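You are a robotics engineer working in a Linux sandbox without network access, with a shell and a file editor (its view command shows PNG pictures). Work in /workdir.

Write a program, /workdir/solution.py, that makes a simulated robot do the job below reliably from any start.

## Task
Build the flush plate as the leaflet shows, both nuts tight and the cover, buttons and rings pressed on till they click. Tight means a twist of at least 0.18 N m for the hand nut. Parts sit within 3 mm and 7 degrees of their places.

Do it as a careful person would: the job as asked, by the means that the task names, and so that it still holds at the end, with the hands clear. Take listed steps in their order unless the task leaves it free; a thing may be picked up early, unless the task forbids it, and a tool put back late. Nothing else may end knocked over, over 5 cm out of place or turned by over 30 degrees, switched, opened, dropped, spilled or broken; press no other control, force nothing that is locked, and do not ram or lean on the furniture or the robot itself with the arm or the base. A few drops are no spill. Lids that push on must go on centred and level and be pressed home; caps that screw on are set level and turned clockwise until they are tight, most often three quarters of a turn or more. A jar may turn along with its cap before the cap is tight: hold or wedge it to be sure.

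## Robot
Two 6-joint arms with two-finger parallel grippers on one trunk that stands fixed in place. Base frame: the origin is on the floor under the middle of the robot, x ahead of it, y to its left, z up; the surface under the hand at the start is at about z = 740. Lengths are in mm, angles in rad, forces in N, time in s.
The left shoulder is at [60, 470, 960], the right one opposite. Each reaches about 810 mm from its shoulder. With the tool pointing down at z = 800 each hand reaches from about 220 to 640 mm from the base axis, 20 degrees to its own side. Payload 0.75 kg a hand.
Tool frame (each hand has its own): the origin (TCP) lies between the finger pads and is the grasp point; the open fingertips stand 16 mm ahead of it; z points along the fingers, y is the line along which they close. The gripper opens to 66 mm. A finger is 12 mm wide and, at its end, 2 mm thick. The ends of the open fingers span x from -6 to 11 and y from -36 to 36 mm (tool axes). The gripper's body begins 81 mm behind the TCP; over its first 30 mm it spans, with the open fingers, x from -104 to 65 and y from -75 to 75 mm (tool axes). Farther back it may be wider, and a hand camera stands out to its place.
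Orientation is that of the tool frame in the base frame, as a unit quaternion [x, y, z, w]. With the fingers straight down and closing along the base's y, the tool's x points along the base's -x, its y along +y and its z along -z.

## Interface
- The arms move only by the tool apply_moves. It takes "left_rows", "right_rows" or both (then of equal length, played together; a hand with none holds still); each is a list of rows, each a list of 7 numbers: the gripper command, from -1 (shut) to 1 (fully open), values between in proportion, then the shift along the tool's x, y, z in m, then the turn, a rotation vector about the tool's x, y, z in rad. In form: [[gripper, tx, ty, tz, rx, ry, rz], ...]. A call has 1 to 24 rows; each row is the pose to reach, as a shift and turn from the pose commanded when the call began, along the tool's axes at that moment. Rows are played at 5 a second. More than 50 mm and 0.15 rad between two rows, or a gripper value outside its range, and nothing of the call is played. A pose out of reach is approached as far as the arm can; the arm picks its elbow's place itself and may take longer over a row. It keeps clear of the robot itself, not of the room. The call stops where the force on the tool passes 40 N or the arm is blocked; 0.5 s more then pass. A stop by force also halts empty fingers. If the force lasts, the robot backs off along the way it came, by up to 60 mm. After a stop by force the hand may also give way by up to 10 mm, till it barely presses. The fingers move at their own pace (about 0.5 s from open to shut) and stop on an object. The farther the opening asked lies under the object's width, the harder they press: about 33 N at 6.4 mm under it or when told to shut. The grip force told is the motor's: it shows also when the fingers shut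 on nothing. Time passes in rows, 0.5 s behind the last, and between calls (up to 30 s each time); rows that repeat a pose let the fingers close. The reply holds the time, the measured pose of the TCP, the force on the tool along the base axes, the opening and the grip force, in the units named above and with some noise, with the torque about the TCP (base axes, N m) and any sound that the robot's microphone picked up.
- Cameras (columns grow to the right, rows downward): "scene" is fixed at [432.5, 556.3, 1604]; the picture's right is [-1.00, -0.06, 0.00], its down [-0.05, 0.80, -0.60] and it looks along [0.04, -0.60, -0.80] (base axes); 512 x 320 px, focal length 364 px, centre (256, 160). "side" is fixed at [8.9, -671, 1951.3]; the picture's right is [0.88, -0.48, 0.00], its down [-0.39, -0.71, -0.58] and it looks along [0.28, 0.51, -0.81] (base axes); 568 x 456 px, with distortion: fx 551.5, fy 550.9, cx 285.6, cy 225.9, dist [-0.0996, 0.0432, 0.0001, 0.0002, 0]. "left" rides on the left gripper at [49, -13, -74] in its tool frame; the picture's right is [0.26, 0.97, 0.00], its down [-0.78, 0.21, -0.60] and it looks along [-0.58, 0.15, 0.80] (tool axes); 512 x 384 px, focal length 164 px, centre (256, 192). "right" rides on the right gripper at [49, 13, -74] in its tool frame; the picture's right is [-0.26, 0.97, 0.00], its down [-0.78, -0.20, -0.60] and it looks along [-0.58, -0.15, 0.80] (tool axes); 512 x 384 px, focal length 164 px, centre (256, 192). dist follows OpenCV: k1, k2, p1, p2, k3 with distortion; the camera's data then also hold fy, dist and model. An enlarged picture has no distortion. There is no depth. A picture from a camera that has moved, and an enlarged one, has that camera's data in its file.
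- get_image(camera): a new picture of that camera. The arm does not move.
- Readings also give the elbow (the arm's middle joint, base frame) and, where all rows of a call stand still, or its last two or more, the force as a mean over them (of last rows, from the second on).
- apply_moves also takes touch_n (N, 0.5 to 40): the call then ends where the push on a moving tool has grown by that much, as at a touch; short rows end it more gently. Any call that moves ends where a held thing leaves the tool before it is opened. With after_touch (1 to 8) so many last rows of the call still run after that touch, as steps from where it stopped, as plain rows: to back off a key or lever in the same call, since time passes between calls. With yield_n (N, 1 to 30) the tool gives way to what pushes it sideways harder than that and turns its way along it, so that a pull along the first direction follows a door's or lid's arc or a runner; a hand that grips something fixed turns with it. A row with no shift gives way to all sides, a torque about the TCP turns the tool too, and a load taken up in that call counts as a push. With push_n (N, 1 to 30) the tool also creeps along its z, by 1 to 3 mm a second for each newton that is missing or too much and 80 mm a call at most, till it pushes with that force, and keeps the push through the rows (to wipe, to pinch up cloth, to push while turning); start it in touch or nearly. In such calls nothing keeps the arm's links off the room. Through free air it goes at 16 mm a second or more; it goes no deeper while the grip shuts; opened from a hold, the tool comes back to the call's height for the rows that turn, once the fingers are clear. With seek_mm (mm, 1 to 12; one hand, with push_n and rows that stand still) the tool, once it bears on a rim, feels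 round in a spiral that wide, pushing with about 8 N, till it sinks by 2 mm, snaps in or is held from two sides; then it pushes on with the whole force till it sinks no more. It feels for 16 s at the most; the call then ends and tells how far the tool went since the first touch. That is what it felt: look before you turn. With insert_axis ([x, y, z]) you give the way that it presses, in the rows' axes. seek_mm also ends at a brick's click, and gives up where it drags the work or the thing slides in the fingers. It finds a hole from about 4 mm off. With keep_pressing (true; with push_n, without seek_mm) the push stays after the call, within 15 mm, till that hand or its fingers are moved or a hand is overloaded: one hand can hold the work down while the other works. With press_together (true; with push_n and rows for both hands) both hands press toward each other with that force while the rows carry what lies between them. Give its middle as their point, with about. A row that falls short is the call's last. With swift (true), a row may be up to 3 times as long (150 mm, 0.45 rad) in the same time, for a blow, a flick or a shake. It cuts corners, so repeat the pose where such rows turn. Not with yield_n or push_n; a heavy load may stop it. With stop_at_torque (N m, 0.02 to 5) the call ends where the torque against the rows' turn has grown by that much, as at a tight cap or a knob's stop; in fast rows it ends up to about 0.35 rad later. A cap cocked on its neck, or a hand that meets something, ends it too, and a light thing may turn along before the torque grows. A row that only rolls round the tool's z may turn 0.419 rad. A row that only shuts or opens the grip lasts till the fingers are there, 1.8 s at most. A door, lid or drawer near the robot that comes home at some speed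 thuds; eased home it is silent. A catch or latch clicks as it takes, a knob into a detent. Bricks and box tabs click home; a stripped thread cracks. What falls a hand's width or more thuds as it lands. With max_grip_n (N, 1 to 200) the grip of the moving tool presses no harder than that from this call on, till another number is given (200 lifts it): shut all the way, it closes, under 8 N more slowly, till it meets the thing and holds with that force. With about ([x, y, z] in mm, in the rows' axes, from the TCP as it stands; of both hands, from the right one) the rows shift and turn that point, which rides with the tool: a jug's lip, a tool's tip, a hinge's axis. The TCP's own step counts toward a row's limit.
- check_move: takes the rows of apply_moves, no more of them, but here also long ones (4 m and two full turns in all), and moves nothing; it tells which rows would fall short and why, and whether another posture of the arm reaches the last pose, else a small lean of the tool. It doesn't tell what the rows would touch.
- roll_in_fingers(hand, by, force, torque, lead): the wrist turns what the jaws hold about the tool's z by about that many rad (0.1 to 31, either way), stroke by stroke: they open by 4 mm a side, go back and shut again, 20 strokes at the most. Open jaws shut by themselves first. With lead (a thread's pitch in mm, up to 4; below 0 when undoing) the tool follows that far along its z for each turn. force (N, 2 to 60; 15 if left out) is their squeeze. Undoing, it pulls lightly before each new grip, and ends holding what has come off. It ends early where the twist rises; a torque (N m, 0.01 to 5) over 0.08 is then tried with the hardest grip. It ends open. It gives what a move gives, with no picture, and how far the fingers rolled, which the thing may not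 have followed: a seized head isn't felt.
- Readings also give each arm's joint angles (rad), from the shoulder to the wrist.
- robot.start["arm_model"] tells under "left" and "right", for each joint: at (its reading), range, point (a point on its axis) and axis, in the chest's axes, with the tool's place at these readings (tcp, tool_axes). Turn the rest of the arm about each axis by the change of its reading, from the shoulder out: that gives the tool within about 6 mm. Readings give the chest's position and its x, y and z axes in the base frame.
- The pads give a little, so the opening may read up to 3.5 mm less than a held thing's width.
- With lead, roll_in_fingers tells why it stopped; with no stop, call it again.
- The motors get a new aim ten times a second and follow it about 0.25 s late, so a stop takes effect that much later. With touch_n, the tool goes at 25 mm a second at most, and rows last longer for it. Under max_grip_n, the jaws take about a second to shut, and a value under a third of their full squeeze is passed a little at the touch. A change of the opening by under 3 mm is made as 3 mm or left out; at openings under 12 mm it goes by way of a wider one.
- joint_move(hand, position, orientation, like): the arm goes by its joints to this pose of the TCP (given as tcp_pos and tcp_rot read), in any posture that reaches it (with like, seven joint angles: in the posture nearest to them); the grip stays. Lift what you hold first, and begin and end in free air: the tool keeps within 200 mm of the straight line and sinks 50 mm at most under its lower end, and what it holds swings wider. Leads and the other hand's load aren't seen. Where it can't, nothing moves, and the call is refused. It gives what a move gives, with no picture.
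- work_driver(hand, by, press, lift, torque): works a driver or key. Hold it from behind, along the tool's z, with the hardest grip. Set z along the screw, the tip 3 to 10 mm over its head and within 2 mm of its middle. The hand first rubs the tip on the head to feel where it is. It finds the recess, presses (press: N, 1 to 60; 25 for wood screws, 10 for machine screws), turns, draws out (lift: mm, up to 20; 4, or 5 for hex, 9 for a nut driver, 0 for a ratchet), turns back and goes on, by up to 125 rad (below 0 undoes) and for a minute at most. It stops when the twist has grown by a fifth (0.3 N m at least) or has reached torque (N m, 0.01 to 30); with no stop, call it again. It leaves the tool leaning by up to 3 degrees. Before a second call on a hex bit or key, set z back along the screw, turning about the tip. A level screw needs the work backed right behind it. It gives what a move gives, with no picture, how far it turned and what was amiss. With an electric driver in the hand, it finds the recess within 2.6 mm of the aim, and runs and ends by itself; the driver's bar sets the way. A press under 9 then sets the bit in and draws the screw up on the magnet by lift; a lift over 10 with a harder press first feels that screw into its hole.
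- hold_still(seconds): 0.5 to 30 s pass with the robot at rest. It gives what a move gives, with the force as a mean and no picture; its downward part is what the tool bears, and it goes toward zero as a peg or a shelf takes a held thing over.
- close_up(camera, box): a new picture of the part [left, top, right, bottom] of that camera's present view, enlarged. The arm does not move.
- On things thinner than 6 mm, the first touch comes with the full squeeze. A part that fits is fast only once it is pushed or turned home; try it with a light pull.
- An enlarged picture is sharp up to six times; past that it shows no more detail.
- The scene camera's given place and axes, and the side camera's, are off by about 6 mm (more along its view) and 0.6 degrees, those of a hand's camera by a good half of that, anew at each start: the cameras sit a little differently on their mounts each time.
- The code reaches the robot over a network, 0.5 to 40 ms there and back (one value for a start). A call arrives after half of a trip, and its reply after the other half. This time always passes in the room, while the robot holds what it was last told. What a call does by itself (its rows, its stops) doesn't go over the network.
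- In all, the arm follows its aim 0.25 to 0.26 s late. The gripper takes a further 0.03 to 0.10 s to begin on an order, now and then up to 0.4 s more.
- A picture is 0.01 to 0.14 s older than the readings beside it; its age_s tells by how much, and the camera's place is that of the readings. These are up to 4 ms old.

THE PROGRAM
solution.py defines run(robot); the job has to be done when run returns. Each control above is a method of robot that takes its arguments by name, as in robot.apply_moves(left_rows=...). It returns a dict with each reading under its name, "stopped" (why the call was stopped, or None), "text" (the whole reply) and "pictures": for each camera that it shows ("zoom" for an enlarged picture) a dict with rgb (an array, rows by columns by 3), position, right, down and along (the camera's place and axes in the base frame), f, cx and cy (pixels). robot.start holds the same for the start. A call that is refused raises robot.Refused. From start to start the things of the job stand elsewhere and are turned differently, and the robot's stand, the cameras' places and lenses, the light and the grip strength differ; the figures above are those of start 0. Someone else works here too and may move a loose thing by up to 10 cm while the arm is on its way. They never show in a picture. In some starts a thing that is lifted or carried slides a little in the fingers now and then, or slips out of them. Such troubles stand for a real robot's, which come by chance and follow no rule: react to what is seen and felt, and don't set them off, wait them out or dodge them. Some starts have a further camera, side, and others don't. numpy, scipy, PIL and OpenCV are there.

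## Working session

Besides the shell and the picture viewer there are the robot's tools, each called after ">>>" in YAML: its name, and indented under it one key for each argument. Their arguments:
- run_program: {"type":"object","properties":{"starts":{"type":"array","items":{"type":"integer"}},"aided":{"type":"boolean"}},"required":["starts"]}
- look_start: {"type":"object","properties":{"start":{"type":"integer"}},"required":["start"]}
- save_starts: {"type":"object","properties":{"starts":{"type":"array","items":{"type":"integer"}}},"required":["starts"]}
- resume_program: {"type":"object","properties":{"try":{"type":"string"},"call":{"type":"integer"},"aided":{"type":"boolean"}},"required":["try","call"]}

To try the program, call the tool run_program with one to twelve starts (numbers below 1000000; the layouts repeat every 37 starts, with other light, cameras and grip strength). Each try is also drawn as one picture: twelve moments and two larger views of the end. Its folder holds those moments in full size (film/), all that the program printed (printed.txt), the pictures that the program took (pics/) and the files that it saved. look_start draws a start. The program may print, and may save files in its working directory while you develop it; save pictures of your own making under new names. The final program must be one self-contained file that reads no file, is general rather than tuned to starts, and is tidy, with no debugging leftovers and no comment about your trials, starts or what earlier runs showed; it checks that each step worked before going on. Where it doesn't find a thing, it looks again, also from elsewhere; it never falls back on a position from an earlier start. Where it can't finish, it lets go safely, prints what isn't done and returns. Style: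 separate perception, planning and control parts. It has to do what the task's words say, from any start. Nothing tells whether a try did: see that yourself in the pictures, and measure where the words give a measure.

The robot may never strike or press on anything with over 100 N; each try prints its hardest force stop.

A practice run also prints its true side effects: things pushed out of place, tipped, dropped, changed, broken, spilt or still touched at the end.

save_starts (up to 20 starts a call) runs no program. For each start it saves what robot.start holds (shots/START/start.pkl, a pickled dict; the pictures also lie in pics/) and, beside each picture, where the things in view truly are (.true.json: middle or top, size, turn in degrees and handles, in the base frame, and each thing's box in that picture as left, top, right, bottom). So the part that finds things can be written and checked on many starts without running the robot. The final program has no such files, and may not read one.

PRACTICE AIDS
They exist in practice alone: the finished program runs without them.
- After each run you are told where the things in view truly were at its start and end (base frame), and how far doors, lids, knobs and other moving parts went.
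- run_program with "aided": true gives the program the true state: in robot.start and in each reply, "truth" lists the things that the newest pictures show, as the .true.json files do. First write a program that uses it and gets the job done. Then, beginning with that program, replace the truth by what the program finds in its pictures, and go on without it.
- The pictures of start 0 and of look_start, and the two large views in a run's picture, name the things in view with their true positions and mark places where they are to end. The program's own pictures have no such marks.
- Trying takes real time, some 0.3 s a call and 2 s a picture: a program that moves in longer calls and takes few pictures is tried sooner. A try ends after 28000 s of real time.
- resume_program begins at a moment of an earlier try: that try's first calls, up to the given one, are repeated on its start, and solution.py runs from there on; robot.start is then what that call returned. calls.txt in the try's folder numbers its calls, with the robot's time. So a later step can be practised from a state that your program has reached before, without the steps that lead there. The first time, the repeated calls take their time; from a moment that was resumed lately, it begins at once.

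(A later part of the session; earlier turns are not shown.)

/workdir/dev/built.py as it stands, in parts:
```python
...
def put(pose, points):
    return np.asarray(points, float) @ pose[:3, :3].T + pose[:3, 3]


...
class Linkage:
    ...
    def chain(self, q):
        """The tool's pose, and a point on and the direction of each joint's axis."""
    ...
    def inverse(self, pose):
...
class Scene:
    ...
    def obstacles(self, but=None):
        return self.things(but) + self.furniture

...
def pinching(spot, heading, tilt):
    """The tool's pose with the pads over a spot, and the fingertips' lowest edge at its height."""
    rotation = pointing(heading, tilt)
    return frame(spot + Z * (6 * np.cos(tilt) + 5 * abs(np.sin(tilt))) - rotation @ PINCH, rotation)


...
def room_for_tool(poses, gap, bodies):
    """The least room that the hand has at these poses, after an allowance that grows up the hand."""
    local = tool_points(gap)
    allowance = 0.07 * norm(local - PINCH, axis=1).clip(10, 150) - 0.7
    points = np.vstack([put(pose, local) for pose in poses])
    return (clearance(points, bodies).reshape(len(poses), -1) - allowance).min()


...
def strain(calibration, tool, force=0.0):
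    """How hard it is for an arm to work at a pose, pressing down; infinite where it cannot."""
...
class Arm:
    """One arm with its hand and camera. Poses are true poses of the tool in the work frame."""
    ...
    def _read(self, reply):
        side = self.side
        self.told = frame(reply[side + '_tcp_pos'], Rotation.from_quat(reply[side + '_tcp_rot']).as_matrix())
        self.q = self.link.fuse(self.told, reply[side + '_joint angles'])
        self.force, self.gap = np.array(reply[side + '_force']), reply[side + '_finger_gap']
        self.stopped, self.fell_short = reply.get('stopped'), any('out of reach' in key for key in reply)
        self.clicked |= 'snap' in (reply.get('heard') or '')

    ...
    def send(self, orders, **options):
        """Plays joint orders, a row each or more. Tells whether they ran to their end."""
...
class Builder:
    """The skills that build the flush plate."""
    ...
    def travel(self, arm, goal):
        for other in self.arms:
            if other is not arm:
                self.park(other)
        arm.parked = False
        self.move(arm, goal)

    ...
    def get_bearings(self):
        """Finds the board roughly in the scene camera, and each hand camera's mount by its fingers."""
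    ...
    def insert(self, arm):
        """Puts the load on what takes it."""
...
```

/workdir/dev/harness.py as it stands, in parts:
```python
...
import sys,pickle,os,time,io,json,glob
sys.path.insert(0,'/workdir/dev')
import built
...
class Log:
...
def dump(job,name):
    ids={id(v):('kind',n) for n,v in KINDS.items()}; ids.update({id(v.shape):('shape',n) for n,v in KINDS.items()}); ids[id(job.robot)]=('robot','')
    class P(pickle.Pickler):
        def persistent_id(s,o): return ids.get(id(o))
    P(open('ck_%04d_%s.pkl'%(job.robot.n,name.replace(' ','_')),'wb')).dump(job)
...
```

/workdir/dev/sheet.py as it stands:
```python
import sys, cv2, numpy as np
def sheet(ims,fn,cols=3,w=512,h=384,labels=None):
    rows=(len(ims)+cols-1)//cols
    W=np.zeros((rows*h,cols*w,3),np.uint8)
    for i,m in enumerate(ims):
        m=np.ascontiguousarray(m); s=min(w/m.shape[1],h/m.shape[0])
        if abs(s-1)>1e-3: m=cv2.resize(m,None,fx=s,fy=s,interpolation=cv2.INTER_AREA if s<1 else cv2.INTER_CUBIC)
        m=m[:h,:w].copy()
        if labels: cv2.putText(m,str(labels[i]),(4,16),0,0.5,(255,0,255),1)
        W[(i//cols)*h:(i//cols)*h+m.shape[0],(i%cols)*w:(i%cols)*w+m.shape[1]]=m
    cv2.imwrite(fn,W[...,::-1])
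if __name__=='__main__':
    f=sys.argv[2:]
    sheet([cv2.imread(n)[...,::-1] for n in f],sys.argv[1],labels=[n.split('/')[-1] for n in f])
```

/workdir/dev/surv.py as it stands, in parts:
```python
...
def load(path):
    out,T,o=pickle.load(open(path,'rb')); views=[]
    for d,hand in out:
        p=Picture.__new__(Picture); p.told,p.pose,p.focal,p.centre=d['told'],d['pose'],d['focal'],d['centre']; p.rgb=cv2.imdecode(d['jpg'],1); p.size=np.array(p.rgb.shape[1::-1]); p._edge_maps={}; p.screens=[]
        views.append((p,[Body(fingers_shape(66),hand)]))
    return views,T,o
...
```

>>> run_program:
  starts: [0,48]

```text
start 0: the program ran to its end; ended at 66 s after 42 calls; force stops 0; side effects: none; picture: runs/047_start0/film.png
truly, at the start (base frame, mm): cross brace middle [607.0, 205.0, 764.0], turned -90.0 degrees; red push rod middle [332.0, 282.0, 766.0], turned 106.0 degrees; return spring middle [508.0, 207.0, 756.0], turned 100.0 degrees; blue push rod middle [313.0, 41.0, 766.0], turned 135.0 degrees; return spring middle [397.0, 259.0, 756.0], turned -23.0 degrees; hand nut middle [460.0, 227.0, 757.0], turned 3.0 degrees; large flush button middle [347.0, -109.0, 761.0], turned 161.0 degrees; hand nut middle [335.0, 102.0, 757.0], turned -98.0 degrees; small flush button middle [329.0, -274.0, 761.0], turned 102.0 degrees; cover plate middle [496.0, -269.0, 767.0], turned -90.0 degrees; large trim ring middle [517.0, 130.0, 754.0], turned -90.0 degrees; small trim ring middle [363.0, -188.0, 754.0], turned 165.0 degrees; back plate middle [472.0, -35.0, 769.0], turned -90.0 degrees; flush plate leaflet middle [633.0, -105.0, 897.0], turned -90.0 degrees; flush plate board middle [502.0, -45.0, 749.0], turned -90.0 degrees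; guest soap middle [385.0, -430.0, 751.0], turned -90.0 degrees
truly, at the end (base frame, mm): cross brace middle [607.0, 205.0, 764.0], turned -90.0 degrees; red push rod middle [332.0, 282.0, 766.0], turned 106.0 degrees; return spring middle [508.0, 207.0, 756.0], turned 100.0 degrees; blue push rod middle [313.0, 41.0, 766.0], turned 135.0 degrees; return spring middle [397.0, 259.0, 756.0], turned -23.0 degrees; hand nut middle [460.0, 227.0, 757.0], turned 3.0 degrees; large flush button middle [347.0, -109.0, 761.0], turned 161.0 degrees; hand nut middle [335.0, 102.0, 757.0], turned -98.0 degrees; small flush button middle [329.0, -274.0, 761.0], turned 102.0 degrees; cover plate middle [496.0, -269.0, 767.0], turned -90.0 degrees; large trim ring middle [517.0, 130.0, 754.0], turned -90.0 degrees; small trim ring middle [363.0, -188.0, 754.0], turned 165.0 degrees; back plate middle [472.0, -35.0, 769.0], turned -90.0 degrees; flush plate board middle [502.0, -45.0, 749.0], turned -90.0 degrees; flush plate leaflet middle [633.0, -105.0, 897.0], turned -90.0 degrees; guest soap middle [385.0, -430.0, 751.0], turned -90.0 degrees
start mean lead [  0.4 -14.7   7.8   3.6  -6.4   0.4] half [-3.1 16.6 -8.   4.5  1.2  1.6]
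sync moved [ 0.2   0.6  -6.6   8.3   2.34 -4.02] aim-told [ 0.37 -1.35  5.93 -8.05 -9.66 -2.01] dt 0.7999999999999989
clock: 12.2
left_tcp_pos: [452.6, -4.3, 890.7]
left_tcp_rot: [0.422, 0.895, -0.061, 0.129]
left_force: [2.0, -2.3, 2.9]
left_ft_torque: [0.1, 0.19, 0.02]
left_finger_gap: 66.0
left_grip_force: 0.0
left_joint angles: [0.88, 0.831, 0.0, 0.86, 0.0, 1.164, -0.003]
left_elbow: [227.2, 268.0, 1117.9]
right_tcp_pos: [306.3, -176.4, 1087.9]
right_tcp_rot: [-0.002, 1.0, -0.005, -0.003]
right_force: [3.3, 4.2, 4.5]
right_ft_torque: [-0.15, 0.2, -0.02]
right_finger_gap: 66.0
right_grip_force: 0.0
right_joint angles: [0.873, 0.094, 0.0, 1.36, 0.0, 1.7, 0.869]
right_elbow: [115.7, -403.0, 1253.0]
chest position: [0.0, 0.1, 959.9]
chest axes: [[1.0, 0.0, 0.0], [0.0, 1.0, 0.0], [0.0, 0.0, 1.0]]
  null moved [-0.3   0.2  -1.2   0.84  1.79 -0.12]
synced mean lead [  0.2 -24.3  -8.1  -0.   -3.1   0.4] half [-3.4 15.4 -5.9  4.9  1.1  1. ]
sync moved [0. 0. 0. 0. 0. 0.] aim-told [  1.77  -3.25  10.73 -12.83 -21.18  -6.53] dt 0.7000000000000028
  null moved [ 0.    0.    0.    1.79 -0.84  0.25]
synced2 mean lead [ -0.2 -24.7  -8.4   0.2  -1.   -0.5] half [-2.1 16.1 -6.7  2.5  2.2  3.5]
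falsified mean lead [  0.4 -14.7 -24.2  10.3   5.3 -32.1] half [ -3.   18.5 -11.8   3.5   4.1   2.5]
sync moved [ 2.7  -0.4  -1.1   1.95 -4.04 20.49] aim-told [  2.37  -3.75  10.63 -15.3  -14.87   2.54] dt 0.8000000000000043
  null moved [ 0.5   0.2   0.1   1.41 -0.34  4.68]
synced3 mean lead [  0.3 -24.1  -7.6   0.5  -2.5  -0.6] half [-1.7 15.9 -8.2  1.5  4.8  5.4]
elsewhere mean lead [ -0.4 -14.2  -9.6  -0.1   2.5   0.8] half [ 1.3 10.9 -6.5  3.7  1.3  3.9]
sync moved [0.2 0.  0.  0.  0.  0. ] aim-told [  4.14  -2.69   5.72  -5.1  -13.86  -4.29] dt 0.7000000000000028
  null moved [0.  0.1 0.2 0.  0.  0. ]
synced4 mean lead [ -1.9 -16.6  -6.4   0.6  -0.8  -1.5] half [ 2.  12.9 -9.4  1.7  2.5  3.4]

start 48: the program ran to its end; ended at 61 s after 42 calls; force stops 0; side effects: none; picture: runs/047_start48/film.png
truly, at the start (base frame, mm): cross brace middle [557.0, 305.0, 764.0], turned -90.0 degrees; red push rod middle [465.0, 279.0, 766.0], turned 2.0 degrees; return spring middle [480.0, 377.0, 756.0], turned -104.0 degrees; blue push rod middle [407.0, 316.0, 766.0], turned -49.0 degrees; return spring middle [330.0, 90.0, 756.0], turned -14.0 degrees; hand nut middle [440.0, 359.0, 757.0], turned 14.0 degrees; large flush button middle [315.0, -7.0, 761.0], turned 167.0 degrees; hand nut middle [343.0, 358.0, 757.0], turned -46.0 degrees; small flush button middle [289.0, -90.0, 761.0], turned -101.0 degrees; cover plate middle [446.0, -169.0, 767.0], turned -90.0 degrees; large trim ring middle [467.0, 230.0, 754.0], turned -90.0 degrees; small trim ring middle [291.0, -226.0, 754.0], turned 82.0 degrees; flush plate leaflet middle [584.0, -5.0, 897.0], turned -90.0 degrees; back plate middle [422.0, 65.0, 769.0], turned -90.0 degrees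; flush plate board middle [452.0, 55.0, 749.0], turned -90.0 degrees; guest soap middle [335.0, -330.0, 751.0], turned -90.0 degrees
truly, at the end (base frame, mm): cross brace middle [557.0, 305.0, 764.0], turned -90.0 degrees; red push rod middle [465.0, 279.0, 766.0], turned 2.0 degrees; return spring middle [480.0, 377.0, 756.0], turned -104.0 degrees; blue push rod middle [407.0, 316.0, 766.0], turned -49.0 degrees; return spring middle [330.0, 90.0, 756.0], turned -14.0 degrees; hand nut middle [440.0, 359.0, 757.0], turned 14.0 degrees; large flush button middle [315.0, -7.0, 761.0], turned 167.0 degrees; hand nut middle [343.0, 358.0, 757.0], turned -46.0 degrees; small flush button middle [289.0, -90.0, 761.0], turned -101.0 degrees; cover plate middle [446.0, -169.0, 767.0], turned -90.0 degrees; large trim ring middle [467.0, 230.0, 754.0], turned -90.0 degrees; small trim ring middle [291.0, -226.0, 754.0], turned 82.0 degrees; back plate middle [422.0, 65.0, 769.0], turned -90.0 degrees; flush plate board middle [452.0, 55.0, 749.0], turned -90.0 degrees; flush plate leaflet middle [584.0, -5.0, 897.0], turned -90.0 degrees; guest soap middle [335.0, -330.0, 751.0], turned -90.0 degrees
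start mean lead [  1.9  -8.8   0.5 -17.1  -4.8  10.3] half [ 0.8 13.3 -5.2  3.3  1.4  1.1]
sync moved [-1.6  -0.7  -4.2  -0.29 13.16 -3.26] aim-told [ 2.29 -1.34  3.52 -9.06 -9.43  1.05] dt 0.6999999999999993
clock: 11.6
left_tcp_pos: [397.0, 97.9, 887.1]
left_tcp_rot: [0.406, 0.903, -0.058, 0.127]
left_force: [-0.4, 0.1, 3.0]
left_ft_torque: [0.21, 0.1, -0.02]
left_finger_gap: 66.0
left_grip_force: 0.1
left_joint angles: [0.833, 0.419, 0.0, 1.602, 0.005, 0.84, -0.016]
left_elbow: [179.0, 339.2, 1209.9]
right_tcp_pos: [280.5, -67.3, 1057.7]
right_tcp_rot: [-0.001, 1.0, -0.006, -0.003]
right_force: [1.1, 2.0, 0.7]
right_ft_torque: [-0.13, 0.02, -0.03]
right_finger_gap: 66.0
right_grip_force: 0.0
right_joint angles: [1.07, 0.372, 0.0, 1.068, 0.0, 1.717, 1.068]
right_elbow: [138.8, -325.8, 1218.2]
chest position: [0.0, 0.1, 959.8]
chest axes: [[1.0, 0.0, 0.0], [0.0, 1.0, 0.0], [0.0, 0.0, 1.0]]
  null moved [ 0.    0.   -0.4  -0.25  0.12  1.81]
synced mean lead [ -1.5 -19.8  -5.9   1.6  -4.   -1.3] half [ 0.9 16.3 -8.7  2.3  5.6  4.2]
sync moved [ 0.    0.   -0.3   0.12  0.25  0.81] aim-told [  3.19  -3.24   6.32 -11.19 -15.61  -3.82] dt 0.7000000000000028
  null moved [ 0.1  0.  -0.1  0.   0.   0. ]
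synced2 mean lead [ -2.  -19.   -8.4   3.   -1.   -2.1] half [ 0.1 14.  -8.3  4.   6.8  2. ]
falsified mean lead [ -0.5 -14.  -15.8  12.6   0.5 -35. ] half [-0.5 14.5 -6.7  4.6  3.7  0.6]
sync moved [ 1.5   0.6  -1.6   3.04  0.24 26.5 ] aim-told [  3.69  -3.34   8.02 -11.7  -17.07  -1.88] dt 0.7000000000000028
  null moved [ 0.4  -0.2   0.3  -1.56 -3.64  0.22]
synced3 mean lead [  0.4 -18.5 -10.6   1.    0.7  -0.3] half [  0.5  16.2 -10.    3.    7.2   1.5]
elsewhere mean lead [  1.3 -11.   -8.8  -1.2   2.8   3.5] half [ 2.2 11.2 -8.   3.2  4.3  2. ]
sync moved [ 0.1 -0.1  0.1  0.   0.   0. ] aim-told [ 4.55 -1.44  3.63 -3.69 -7.88 -4.43] dt 0.7000000000000028
  null moved [0.2 0.  0.1 0.  0.  0. ]
synced4 mean lead [ -0.9 -11.8  -5.3   1.2  -2.1   0.4] half [ 2.8  9.3 -6.2  2.   2.9  0.6]
```

```bash
cd /workdir; cat > solution.py <<'E'
import sys,os; sys.path.insert(0,'/workdir/dev')
from harness import *
def sync(a):
    r0=a.robot.hold_still(seconds=.5); a._read(r0)
    a._read(a.robot.joint_move(hand=a.side,position=[float(v) for v in a.aim[:3,3]],orientation=[float(v) for v in Rotation.from_matrix(a.aim[:3,:3]).as_quat()],like=list(r0[a.side+'_joint angles'])))
def run(robot):
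    s=Builder(Log(robot)); s.get_bearings(); rng=np.random.default_rng(int(abs(robot.start['left_tcp_pos'][0]*10))); D=[]
    for a in s.arms:
        sync(a); k=0
        while k<9:
            spot=np.array([rng.uniform(-150,20),rng.uniform(-100,300)*np.sign(a.link.shoulder[1]),125.])
            sh=put(a.calibration.base,a.link.shoulder); h=np.arctan2(*(spot-sh)[1::-1])+rng.uniform(-.6,.6)
            tool=pinching(spot,h,rng.uniform(-.1,.7))
            if strain(a.calibration,tool)>.8 or room_for_tool([tool],66,s.scene.obstacles())<55: continue
            k+=1; s.travel(a,tool); base=a.order.copy()
            for j in range(3):
                d=rng.choice([-1,1],6)*np.array([.02,.045,.03,.03,.03,.03])
                for sg in (1,-1):
                    a.send([base+sg*d]*2); q0=a.q
                    a.send([base+sg*d*.25]*2); q1=a.q; l1=a.link.inverse(a.aim)-a.q
                    a.send([base+sg*d*.125,base]); D.append((a.side,-sg*np.sign(d),q0,q1,l1,a.q,a.link.inverse(a.aim)-a.q,a.force))
    pickle.dump(D,open('leads.pkl','wb'))
E
```

```text
(no output)
```

>>> run_program:
  starts: [0,48,3,7]
  aided: true

```text
start 0: the program ran to its end; ended at 371 s after 347 calls; force stops 0; side effects: none; picture: runs/048_start0/film.png
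truly, at the start (base frame, mm): cross brace middle [607.0, 205.0, 764.0], turned -90.0 degrees; red push rod middle [332.0, 282.0, 766.0], turned 106.0 degrees; return spring middle [508.0, 207.0, 756.0], turned 100.0 degrees; blue push rod middle [313.0, 41.0, 766.0], turned 135.0 degrees; return spring middle [397.0, 259.0, 756.0], turned -23.0 degrees; hand nut middle [460.0, 227.0, 757.0], turned 3.0 degrees; large flush button middle [347.0, -109.0, 761.0], turned 161.0 degrees; hand nut middle [335.0, 102.0, 757.0], turned -98.0 degrees; small flush button middle [329.0, -274.0, 761.0], turned 102.0 degrees; cover plate middle [496.0, -269.0, 767.0], turned -90.0 degrees; large trim ring middle [517.0, 130.0, 754.0], turned -90.0 degrees; small trim ring middle [363.0, -188.0, 754.0], turned 165.0 degrees; back plate middle [472.0, -35.0, 769.0], turned -90.0 degrees; flush plate leaflet middle [633.0, -105.0, 897.0], turned -90.0 degrees; flush plate board middle [502.0, -45.0, 749.0], turned -90.0 degrees; guest soap middle [385.0, -430.0, 751.0], turned -90.0 degrees
truly, at the end (base frame, mm): cross brace middle [607.0, 205.0, 764.0], turned -90.0 degrees; red push rod middle [332.0, 282.0, 766.0], turned 106.0 degrees; return spring middle [508.0, 207.0, 756.0], turned 100.0 degrees; blue push rod middle [313.0, 41.0, 766.0], turned 135.0 degrees; return spring middle [397.0, 259.0, 756.0], turned -23.0 degrees; hand nut middle [460.0, 227.0, 757.0], turned 3.0 degrees; large flush button middle [347.0, -109.0, 761.0], turned 161.0 degrees; hand nut middle [335.0, 102.0, 757.0], turned -98.0 degrees; small flush button middle [329.0, -274.0, 761.0], turned 102.0 degrees; cover plate middle [496.0, -269.0, 767.0], turned -90.0 degrees; large trim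 ring middle [517.0, 130.0, 754.0], turned -90.0 degrees; small trim ring middle [363.0, -188.0, 754.0], turned 165.0 degrees; back plate middle [472.0, -35.0, 769.0], turned -90.0 degrees; flush plate board middle [502.0, -45.0, 749.0], turned -90.0 degrees; flush plate leaflet middle [633.0, -105.0, 897.0], turned -90.0 degrees; guest soap middle [385.0, -430.0, 751.0], turned -90.0 degrees
truly, parts that move: green guest tray left inner wall turns from 90 (shut) to 0 (open) degrees: -0 at the start, -0 to -0 on the way, -0 at the end

start 48: the program ran to its end; ended at 361 s after 347 calls; force stops 0; side effects: none; picture: runs/048_start48/film.png
truly, at the start (base frame, mm): cross brace middle [557.0, 305.0, 764.0], turned -90.0 degrees; red push rod middle [465.0, 279.0, 766.0], turned 2.0 degrees; return spring middle [480.0, 377.0, 756.0], turned -104.0 degrees; blue push rod middle [407.0, 316.0, 766.0], turned -49.0 degrees; return spring middle [330.0, 90.0, 756.0], turned -14.0 degrees; hand nut middle [440.0, 359.0, 757.0], turned 14.0 degrees; large flush button middle [315.0, -7.0, 761.0], turned 167.0 degrees; hand nut middle [343.0, 358.0, 757.0], turned -46.0 degrees; small flush button middle [289.0, -90.0, 761.0], turned -101.0 degrees; cover plate middle [446.0, -169.0, 767.0], turned -90.0 degrees; large trim ring middle [467.0, 230.0, 754.0], turned -90.0 degrees; small trim ring middle [291.0, -226.0, 754.0], turned 82.0 degrees; flush plate leaflet middle [584.0, -5.0, 897.0], turned -90.0 degrees; back plate middle [422.0, 65.0, 769.0], turned -90.0 degrees; flush plate board middle [452.0, 55.0, 749.0], turned -90.0 degrees; guest soap middle [335.0, -330.0, 751.0], turned -90.0 degrees
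truly, at the end (base frame, mm): cross brace middle [557.0, 305.0, 764.0], turned -90.0 degrees; red push rod middle [465.0, 279.0, 766.0], turned 2.0 degrees; return spring middle [480.0, 377.0, 756.0], turned -104.0 degrees; blue push rod middle [407.0, 316.0, 766.0], turned -49.0 degrees; return spring middle [330.0, 90.0, 756.0], turned -14.0 degrees; hand nut middle [440.0, 359.0, 757.0], turned 14.0 degrees; large flush button middle [315.0, -7.0, 761.0], turned 167.0 degrees; hand nut middle [343.0, 358.0, 757.0], turned -46.0 degrees; small flush button middle [289.0, -90.0, 761.0], turned -101.0 degrees; cover plate middle [446.0, -169.0, 767.0], turned -90.0 degrees; large trim ring middle [467.0, 230.0, 754.0], turned -90.0 degrees; small trim ring middle [291.0, -226.0, 754.0], turned 82.0 degrees; back plate middle [422.0, 65.0, 769.0], turned -90.0 degrees; flush plate board middle [452.0, 55.0, 749.0], turned -90.0 degrees; flush plate leaflet middle [584.0, -5.0, 897.0], turned -90.0 degrees; guest soap middle [335.0, -330.0, 751.0], turned -90.0 degrees
truly, parts that move: green guest tray left inner wall turns from 90 (shut) to 0 (open) degrees: -0 at the start, -0 to -0 on the way, -0 at the end

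start 3: the program ran to its end; ended at 352 s after 347 calls; force stops 0; side effects: none; picture: runs/048_start3/film.png
truly, at the start (base frame, mm): cross brace middle [557.0, 155.0, 764.0], turned -90.0 degrees; red push rod middle [315.0, -174.0, 766.0], turned 48.0 degrees; return spring middle [296.0, 46.0, 756.0], turned 87.0 degrees; blue push rod middle [436.0, 199.0, 766.0], turned 131.0 degrees; return spring middle [290.0, 234.0, 756.0], turned 98.0 degrees; hand nut middle [296.0, -28.0, 757.0], turned -73.0 degrees; large flush button middle [322.0, -235.0, 761.0], turned -90.0 degrees; hand nut middle [289.0, 142.0, 757.0], turned 135.0 degrees; small flush button middle [339.0, -295.0, 761.0], turned -117.0 degrees; cover plate middle [446.0, -319.0, 767.0], turned -90.0 degrees; large trim ring middle [431.0, 66.0, 754.0], turned -148.0 degrees; small trim ring middle [299.0, -399.0, 754.0], turned -141.0 degrees; flush plate leaflet middle [583.0, -155.0, 897.0], turned -90.0 degrees; back plate middle [422.0, -85.0, 769.0], turned -90.0 degrees; flush plate board middle [452.0, -95.0, 749.0], turned -90.0 degrees; guest soap middle [335.0, -480.0, 751.0], turned -90.0 degrees
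truly, at the end (base frame, mm): cross brace middle [557.0, 155.0, 764.0], turned -90.0 degrees; red push rod middle [315.0, -174.0, 766.0], turned 48.0 degrees; return spring middle [296.0, 46.0, 756.0], turned 87.0 degrees; blue push rod middle [436.0, 199.0, 766.0], turned 131.0 degrees; return spring middle [290.0, 234.0, 756.0], turned 98.0 degrees; hand nut middle [296.0, -28.0, 757.0], turned -73.0 degrees; large flush button middle [322.0, -235.0, 761.0], turned -90.0 degrees; hand nut middle [289.0, 142.0, 757.0], turned 135.0 degrees; small flush button middle [339.0, -295.0, 761.0], turned -117.0 degrees; cover plate middle [446.0, -319.0, 767.0], turned -90.0 degrees; large trim ring middle [431.0, 66.0, 754.0], turned -148.0 degrees; small trim ring middle [299.0, -399.0, 754.0], turned -141.0 degrees; back plate middle [422.0, -85.0, 769.0], turned -90.0 degrees; flush plate board middle [452.0, -95.0, 749.0], turned -90.0 degrees; flush plate leaflet middle [583.0, -155.0, 897.0], turned -90.0 degrees

start 7: the program ran to its end; ended at 356 s after 347 calls; force stops 0; side effects: none; picture: runs/048_start7/film.png
truly, at the start (base frame, mm): cross brace middle [707.0, 205.0, 764.0], turned -90.0 degrees; red push rod middle [431.0, 13.0, 766.0], turned 33.0 degrees; return spring middle [481.0, 182.0, 756.0], turned 104.0 degrees; blue push rod middle [463.0, 278.0, 766.0], turned -68.0 degrees; return spring middle [422.0, 195.0, 756.0], turned -107.0 degrees; hand nut middle [430.0, 133.0, 757.0], turned 51.0 degrees; large flush button middle [454.0, -138.0, 761.0], turned 3.0 degrees; hand nut middle [624.0, 257.0, 757.0], turned 177.0 degrees; small flush button middle [472.0, -258.0, 761.0], turned -90.0 degrees;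 cover plate middle [596.0, -269.0, 767.0], turned -90.0 degrees; large trim ring middle [617.0, 130.0, 754.0], turned -90.0 degrees; small trim ring middle [472.0, -331.0, 754.0], turned -90.0 degrees; back plate middle [572.0, -35.0, 769.0], turned -90.0 degrees; flush plate board middle [602.0, -45.0, 749.0], turned -90.0 degrees
truly, at the end (base frame, mm): cross brace middle [707.0, 205.0, 764.0], turned -90.0 degrees; red push rod middle [431.0, 13.0, 766.0], turned 33.0 degrees; return spring middle [481.0, 182.0, 756.0], turned 104.0 degrees; blue push rod middle [463.0, 278.0, 766.0], turned -68.0 degrees; return spring middle [422.0, 195.0, 756.0], turned -107.0 degrees; hand nut middle [430.0, 133.0, 757.0], turned 51.0 degrees; large flush button middle [454.0, -138.0, 761.0], turned 3.0 degrees; hand nut middle [624.0, 257.0, 757.0], turned 177.0 degrees; small flush button middle [472.0, -258.0, 761.0], turned -90.0 degrees; cover plate middle [596.0, -269.0, 767.0], turned -90.0 degrees; large trim ring middle [617.0, 130.0, 754.0], turned -90.0 degrees; small trim ring middle [472.0, -331.0, 754.0], turned -90.0 degrees; flush plate leaflet middle [734.0, -105.0, 897.0], turned -90.0 degrees; flush plate board middle [602.0, -45.0, 749.0], turned -90.0 degrees; back plate middle [572.0, -35.0, 769.0], turned -90.0 degrees; hand lotion middle [655.0, -430.0, 776.0], turned -90.0 degrees
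truly, parts that move: green guest tray left inner wall turns from 90 (shut) to 0 (open) degrees: -0 at the start, -0 to -0 on the way, -0 at the end
```

```bash
cd /workdir/dev; export PYTHONPATH=$PYTHONPATH:.; cat > t45.py <<'E'
from harness import *
np.set_printoptions(precision=1)
allM=[]
for run in sorted(glob.glob('/workdir/runs/048_*')):
    D=pickle.load(open(run+'/leads.pkl','rb')); first,calls=pickle.load(open(run+'/log.pkl','rb'))
    class R: start=calls[0][2]
    link=Arm(R,'left').link
    print(run)
    for i in range(0,len(D),6):
        g=D[i:i+6]; q=np.mean([x[5] for x in g],0); L=np.array([x[6] for x in g])*1e3; S=np.array([x[1] for x in g])
        L1=np.array([x[4] for x in g])*1e3
        pose,pts,axes=link.chain(q); 
        r=lambda p,k: np.cross(axes[k],p-pts[k])[2]*-1
        mean=L.mean(0); half=(L*S).mean(0); res=(L-mean-half*S).std(0)
        allM.append((run[-2:],g[0][0],q,mean,half,res,[r(pts[2],1),r(pts[4],1),r(pose[:3,3],1)],[r(pts[4],2),r(pose[:3,3],2)],r(pose[:3,3],4),r(pose[:3,3],3),(L1*S).mean(0),link))
        if i%18==0: print(' ',g[0][0][0],'mean',mean,'half',half,'res',res,'arms',np.array(allM[-1][6]).round(0))
mean=np.array([m[3] for m in allM]); half=np.array([m[4] for m in allM]); A1=np.array([m[6] for m in allM]); A2=np.array([m[7] for m in allM]); A4=np.array([[m[8]] for m in allM]);A3=np.array([[m[9]] for m in allM])
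print('mean',mean.mean(0),mean.std(0),'half',half.mean(0),half.std(0),'res',np.mean([m[5] for m in allM],0),'half after long step',np.mean([m[10] for m in allM],0))
np.set_printoptions(precision=4)
def fit(n,A,y):
    x=np.linalg.lstsq(A,y,rcond=None)[0]; print(n,x,'rms %.2f'%(y-A@x).std(),'of %.2f'%y.std())
one=np.ones((len(mean),1))
fit('sh mean',A1,mean[:,1]); fit('sh mean wrist',A1[:,1:2],mean[:,1]); fit('sh mean wrist+1',np.c_[A1[:,1],one],mean[:,1]); fit('sh mean tcp',np.c_[A1[:,2],one],mean[:,1]); fit('sh half',np.c_[A1[:,1],one],half[:,1]);fit('sh half~mean',np.c_[mean[:,1],one],half[:,1])
fit('el mean',A2,mean[:,2]); fit('el half',np.c_[A2[:,0],one],half[:,2]); fit('wr mean',np.c_[A4,one],mean[:,4]); fit('fo mean',np.c_[A3,one],mean[:,3])
for k in set(m[0]+m[1] for m in allM):
    s=np.array([m[0]+m[1]==k for m in allM]); print(k,'half',half[s].mean(0).round(1),'ratio',(half[s,1]/mean[s,1]).mean().round(2),'sag/arm',(mean[s,1]/A1[s,1]).mean().round(4),mean[s].mean(0).round(1))
E
python t45.py
```

```text
Traceback (most recent call last):
  File "/workdir/dev/t45.py", line 5, in <module>
    D=pickle.load(open(run+'/leads.pkl','rb')); first,calls=pickle.load(open(run+'/log.pkl','rb'))
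                                                                        ~~~~^^^^^^^^^^^^^^^^^^^^^
FileNotFoundError: [Errno 2] No such file or directory: '/workdir/runs/048_start0/log.pkl'
```

```bash
cd /workdir/dev; export PYTHONPATH=$PYTHONPATH:.; sed -i "s#; first,calls=pickle.load(open(run+'/log.pkl','rb'))##; s#start=calls\[0\]\[2\]#start=shot(0)[0]#" t45.py; python t45.py
```

```text
/workdir/runs/048_start0
  l mean [ -0.4 -16.8  -6.6   2.6  -3.4  -2.7] half [ 4.3 11.3  7.1  6.1  3.3  3.2] res [0.7 1.2 2.4 6.6 2.4 9. ] arms [126. 364. 476.]
  l mean [ -1.4 -17.6  -5.2  -8.4  -3.    3.9] half [ 2.4 13.2  7.1  2.8  3.6  0.7] res [0.8 1.4 2.9 8.5 2.4 8.7] arms [163. 401. 502.]
  l mean [ -1.2 -18.6  -7.5   4.2  -3.8  -4. ] half [ 3.  14.1  9.8  1.4  4.9  2. ] res [0.5 0.7 2.6 4.1 4.3 3.5] arms [184. 441. 560.]
  r mean [  0.9 -24.1 -10.2  -1.    1.    1.9] half [ 2.7 17.2  3.5  3.   5.6  3.5] res [1.3 2.6 3.6 2.4 2.8 2.6] arms [254. 547. 580.]
  r mean [  0.5 -22.3  -6.1  -0.8  -3.4   0.9] half [ 2.  16.6  4.8  3.5  5.5  0.3] res [0.9 1.8 3.8 1.9 2.7 3.6] arms [219. 498. 565.]
  r mean [  0.3 -22.   -4.7  -2.   -3.4  -0.4] half [ 2.5 16.3  3.5  3.4  0.3  1.2] res [0.8 1.7 3.3 1.1 2.8 2.2] arms [207. 484. 528.]
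/workdir/runs/048_start3
  l mean [ -0.4 -20.6  -8.3  -1.    0.4   1. ] half [ 1.6 16.3  4.1  2.8  3.9  1.6] res [1.4 1.7 2.5 2.2 2.5 0.9] arms [224. 508. 497.]
  l mean [  1.1 -15.7  -6.9   0.   -3.9   0.2] half [ 2.8 12.8  5.9  3.   3.3  1.7] res [1.7 1.2 3.4 4.2 3.9 3.7] arms [139. 398. 464.]
  l mean [  2.  -15.5  -7.5  -1.4  -3.    3.2] half [ 2.8 12.1  8.9  0.   5.9  2.2] res [1.6 1.2 2.6 2.6 3.7 4.3] arms [116. 357. 435.]
  r mean [ -0.5 -15.5  -7.5   1.9  -0.1  -2.1] half [ 2.5 12.3  6.6  1.6  2.4  2.3] res [1.7 1.2 3.  1.7 3.2 4.7] arms [125. 378. 400.]
  r mean [  0.2 -20.6  -7.7  -1.2  -2.3  -0.5] half [ 2.8 13.3  5.   4.7  3.9  2.5] res [1.4 1.7 3.8 0.8 3.9 1.8] arms [197. 471. 513.]
  r mean [  0.5 -16.7  -5.3  -0.7  -2.1   4.1] half [2.5 9.9 5.7 2.6 2.5 0.4] res [1.6 2.8 2.3 3.7 2.6 6. ] arms [ 71. 299. 385.]
/workdir/runs/048_start48
  l mean [-0.3 -9.5 -5.2  0.5 -3.4  3.5] half [2.4 8.5 5.6 2.1 1.1 3.5] res [2.8 1.1 1.3 4.3 4.5 7.1] arms [ -8. 216. 313.]
  l mean [ -0.6 -16.8  -8.6   2.1   0.9  -1.7] half [ 3.7 13.   4.4  1.3  1.5  0.7] res [1.  1.2 0.7 2.  0.9 3. ] arms [134. 390. 450.]
  l mean [ -0.1 -17.9  -8.5  -0.3  -0.4   0.2] half [ 2.3 12.9  4.6  1.7  4.6  2.2] res [0.8 0.9 2.4 2.8 1.3 1.9] arms [160. 411. 490.]
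  r mean [ -0.7 -16.   -8.1   1.1  -0.8  -1.4] half [ 2.3 13.2  7.8  4.1  3.6  3.9] res [0.6 0.5 1.2 2.6 2.2 1.3] arms [115. 371. 414.]
  r mean [  0.4 -13.1  -6.4  -3.7  -0.5   1.8] half [ 1.  10.3  5.7  2.4  4.2  1.5] res [2.8 1.7 1.7 4.3 1.9 6.5] arms [ 65. 308. 359.]
  r mean [ -1.1 -13.7 -10.5   5.5   2.1  -4.9] half [ 2.3 12.8  5.6  2.3  2.9  0.1] res [1.4 0.6 1.3 5.7 1.9 6.9] arms [128. 363. 461.]
/workdir/runs/048_start7
  l mean [  0.6 -21.9  -8.8  -3.4  -0.7   2.2] half [ 4.9 15.4  5.3  4.6  4.6  3.9] res [0.7 1.6 2.3 3.5 1.7 3. ] arms [226. 506. 568.]
  l mean [ -0.7 -24.7  -5.6  -1.1  -0.7  -1.3] half [ 3.9 14.9  6.9  2.5  0.6  0.6] res [ 1.6  4.9 10.1  3.5  5.2  3.7] arms [253. 545. 593.]
  l mean [ -0.6 -22.7  -5.4  -3.1  -4.6   0.6] half [ 2.9 13.2  5.1  1.5  3.2  4.8] res [1.4 1.4 2.3 1.2 3.4 2.5] arms [216. 496. 542.]
  r mean [  2.1 -17.6  -5.1  -3.2  -2.4   3.9] half [ 1.9 13.3  3.6  4.9  2.2  0.5] res [0.8 1.7 2.4 0.7 3.6 2.5] arms [149. 406. 455.]
  r mean [ -0.2 -25.3  -4.9  -4.1  -1.8   2.3] half [ 2.7 17.1  0.6  2.   3.7 -1.7] res [1.3 3.5 4.9 4.9 4.2 3.9] arms [242. 522. 602.]
  r mean [ -0.3 -23.4  -9.4   0.2  -1.3  -1.6] half [ 2.4 17.1  6.7  2.6  4.4  1. ] res [1.  2.5 4.2 2.5 2.3 1.2] arms [248. 539. 590.]
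mean [ -0.1 -19.   -7.6   0.1  -1.1  -0.3] [0.9 3.7 2.1 2.7 2.  2.3] half [ 2.7 14.1  5.7  2.6  3.1  2.1] [0.8 2.2 1.8 1.2 1.5 1.6] res [1.2 1.6 2.9 2.8 2.6 3.4] half after long step [ 1.7 13.5  6.4  2.6  3.   2.6]
sh mean [-0.0056 -0.0238 -0.0151] rms 1.39 of 3.71
sh mean wrist [-0.0429] rms 1.50 of 3.71
sh mean wrist+1 [-0.0415 -0.6673] rms 1.50 of 3.71
sh mean tcp [-0.0411  1.3972] rms 1.71 of 3.71
sh half [0.0246 3.1799] rms 0.95 of 2.23
sh half~mean [-0.5157  4.2701] rms 1.14 of 2.23
el mean [-0.0354  0.0057] rms 1.99 of 2.07
el half [-0.0235 11.9345] rms 1.69 of 1.75
wr mean [-0.037   0.6498] rms 1.67 of 2.04
fo mean [-0.0693 -0.3249] rms 2.04 of 2.70
t0right half [ 2.4 14.9  4.8  2.9  3.   1.5] ratio -0.75 sag/arm -0.0451 [ -0.3 -20.   -6.    1.4  -2.9  -1. ]
t7left half [ 3.7 14.8  4.6  2.9  3.1  3.2] ratio -0.7 sag/arm -0.0427 [  0.2 -21.5  -8.4  -1.4  -0.1   0.5]
t0left half [ 3.1 14.1  7.1  3.2  3.   2. ] ratio -0.73 sag/arm -0.0431 [ -1.  -19.3  -6.1  -0.8  -2.8  -0.9]
48left half [ 3.1 11.6  5.3  1.6  2.3  2.1] ratio -0.81 sag/arm -0.0417 [  0.  -14.8  -8.1  -0.3  -0.1   0.8]
t3left half [ 2.4 14.7  6.4  2.8  3.8  2. ] ratio -0.79 sag/arm -0.0393 [  0.8 -18.7  -9.8  -0.7  -0.2   0.6]
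48right half [ 1.9 14.2  6.4  2.2  2.7  2.4] ratio -0.8 sag/arm -0.0424 [ -0.2 -18.   -8.3   1.8  -0.6  -1.9]
t7right half [ 2.1 15.2  4.4  2.6  3.4  0.8] ratio -0.72 sag/arm -0.0447 [ -0.1 -21.2  -6.9   0.3  -1.7  -0.7]
t3right half [ 2.7 13.   6.3  2.9  3.   2.4] ratio -0.7 sag/arm -0.0452 [ -0.2 -18.7  -7.3   0.5  -0.    0.1]
```

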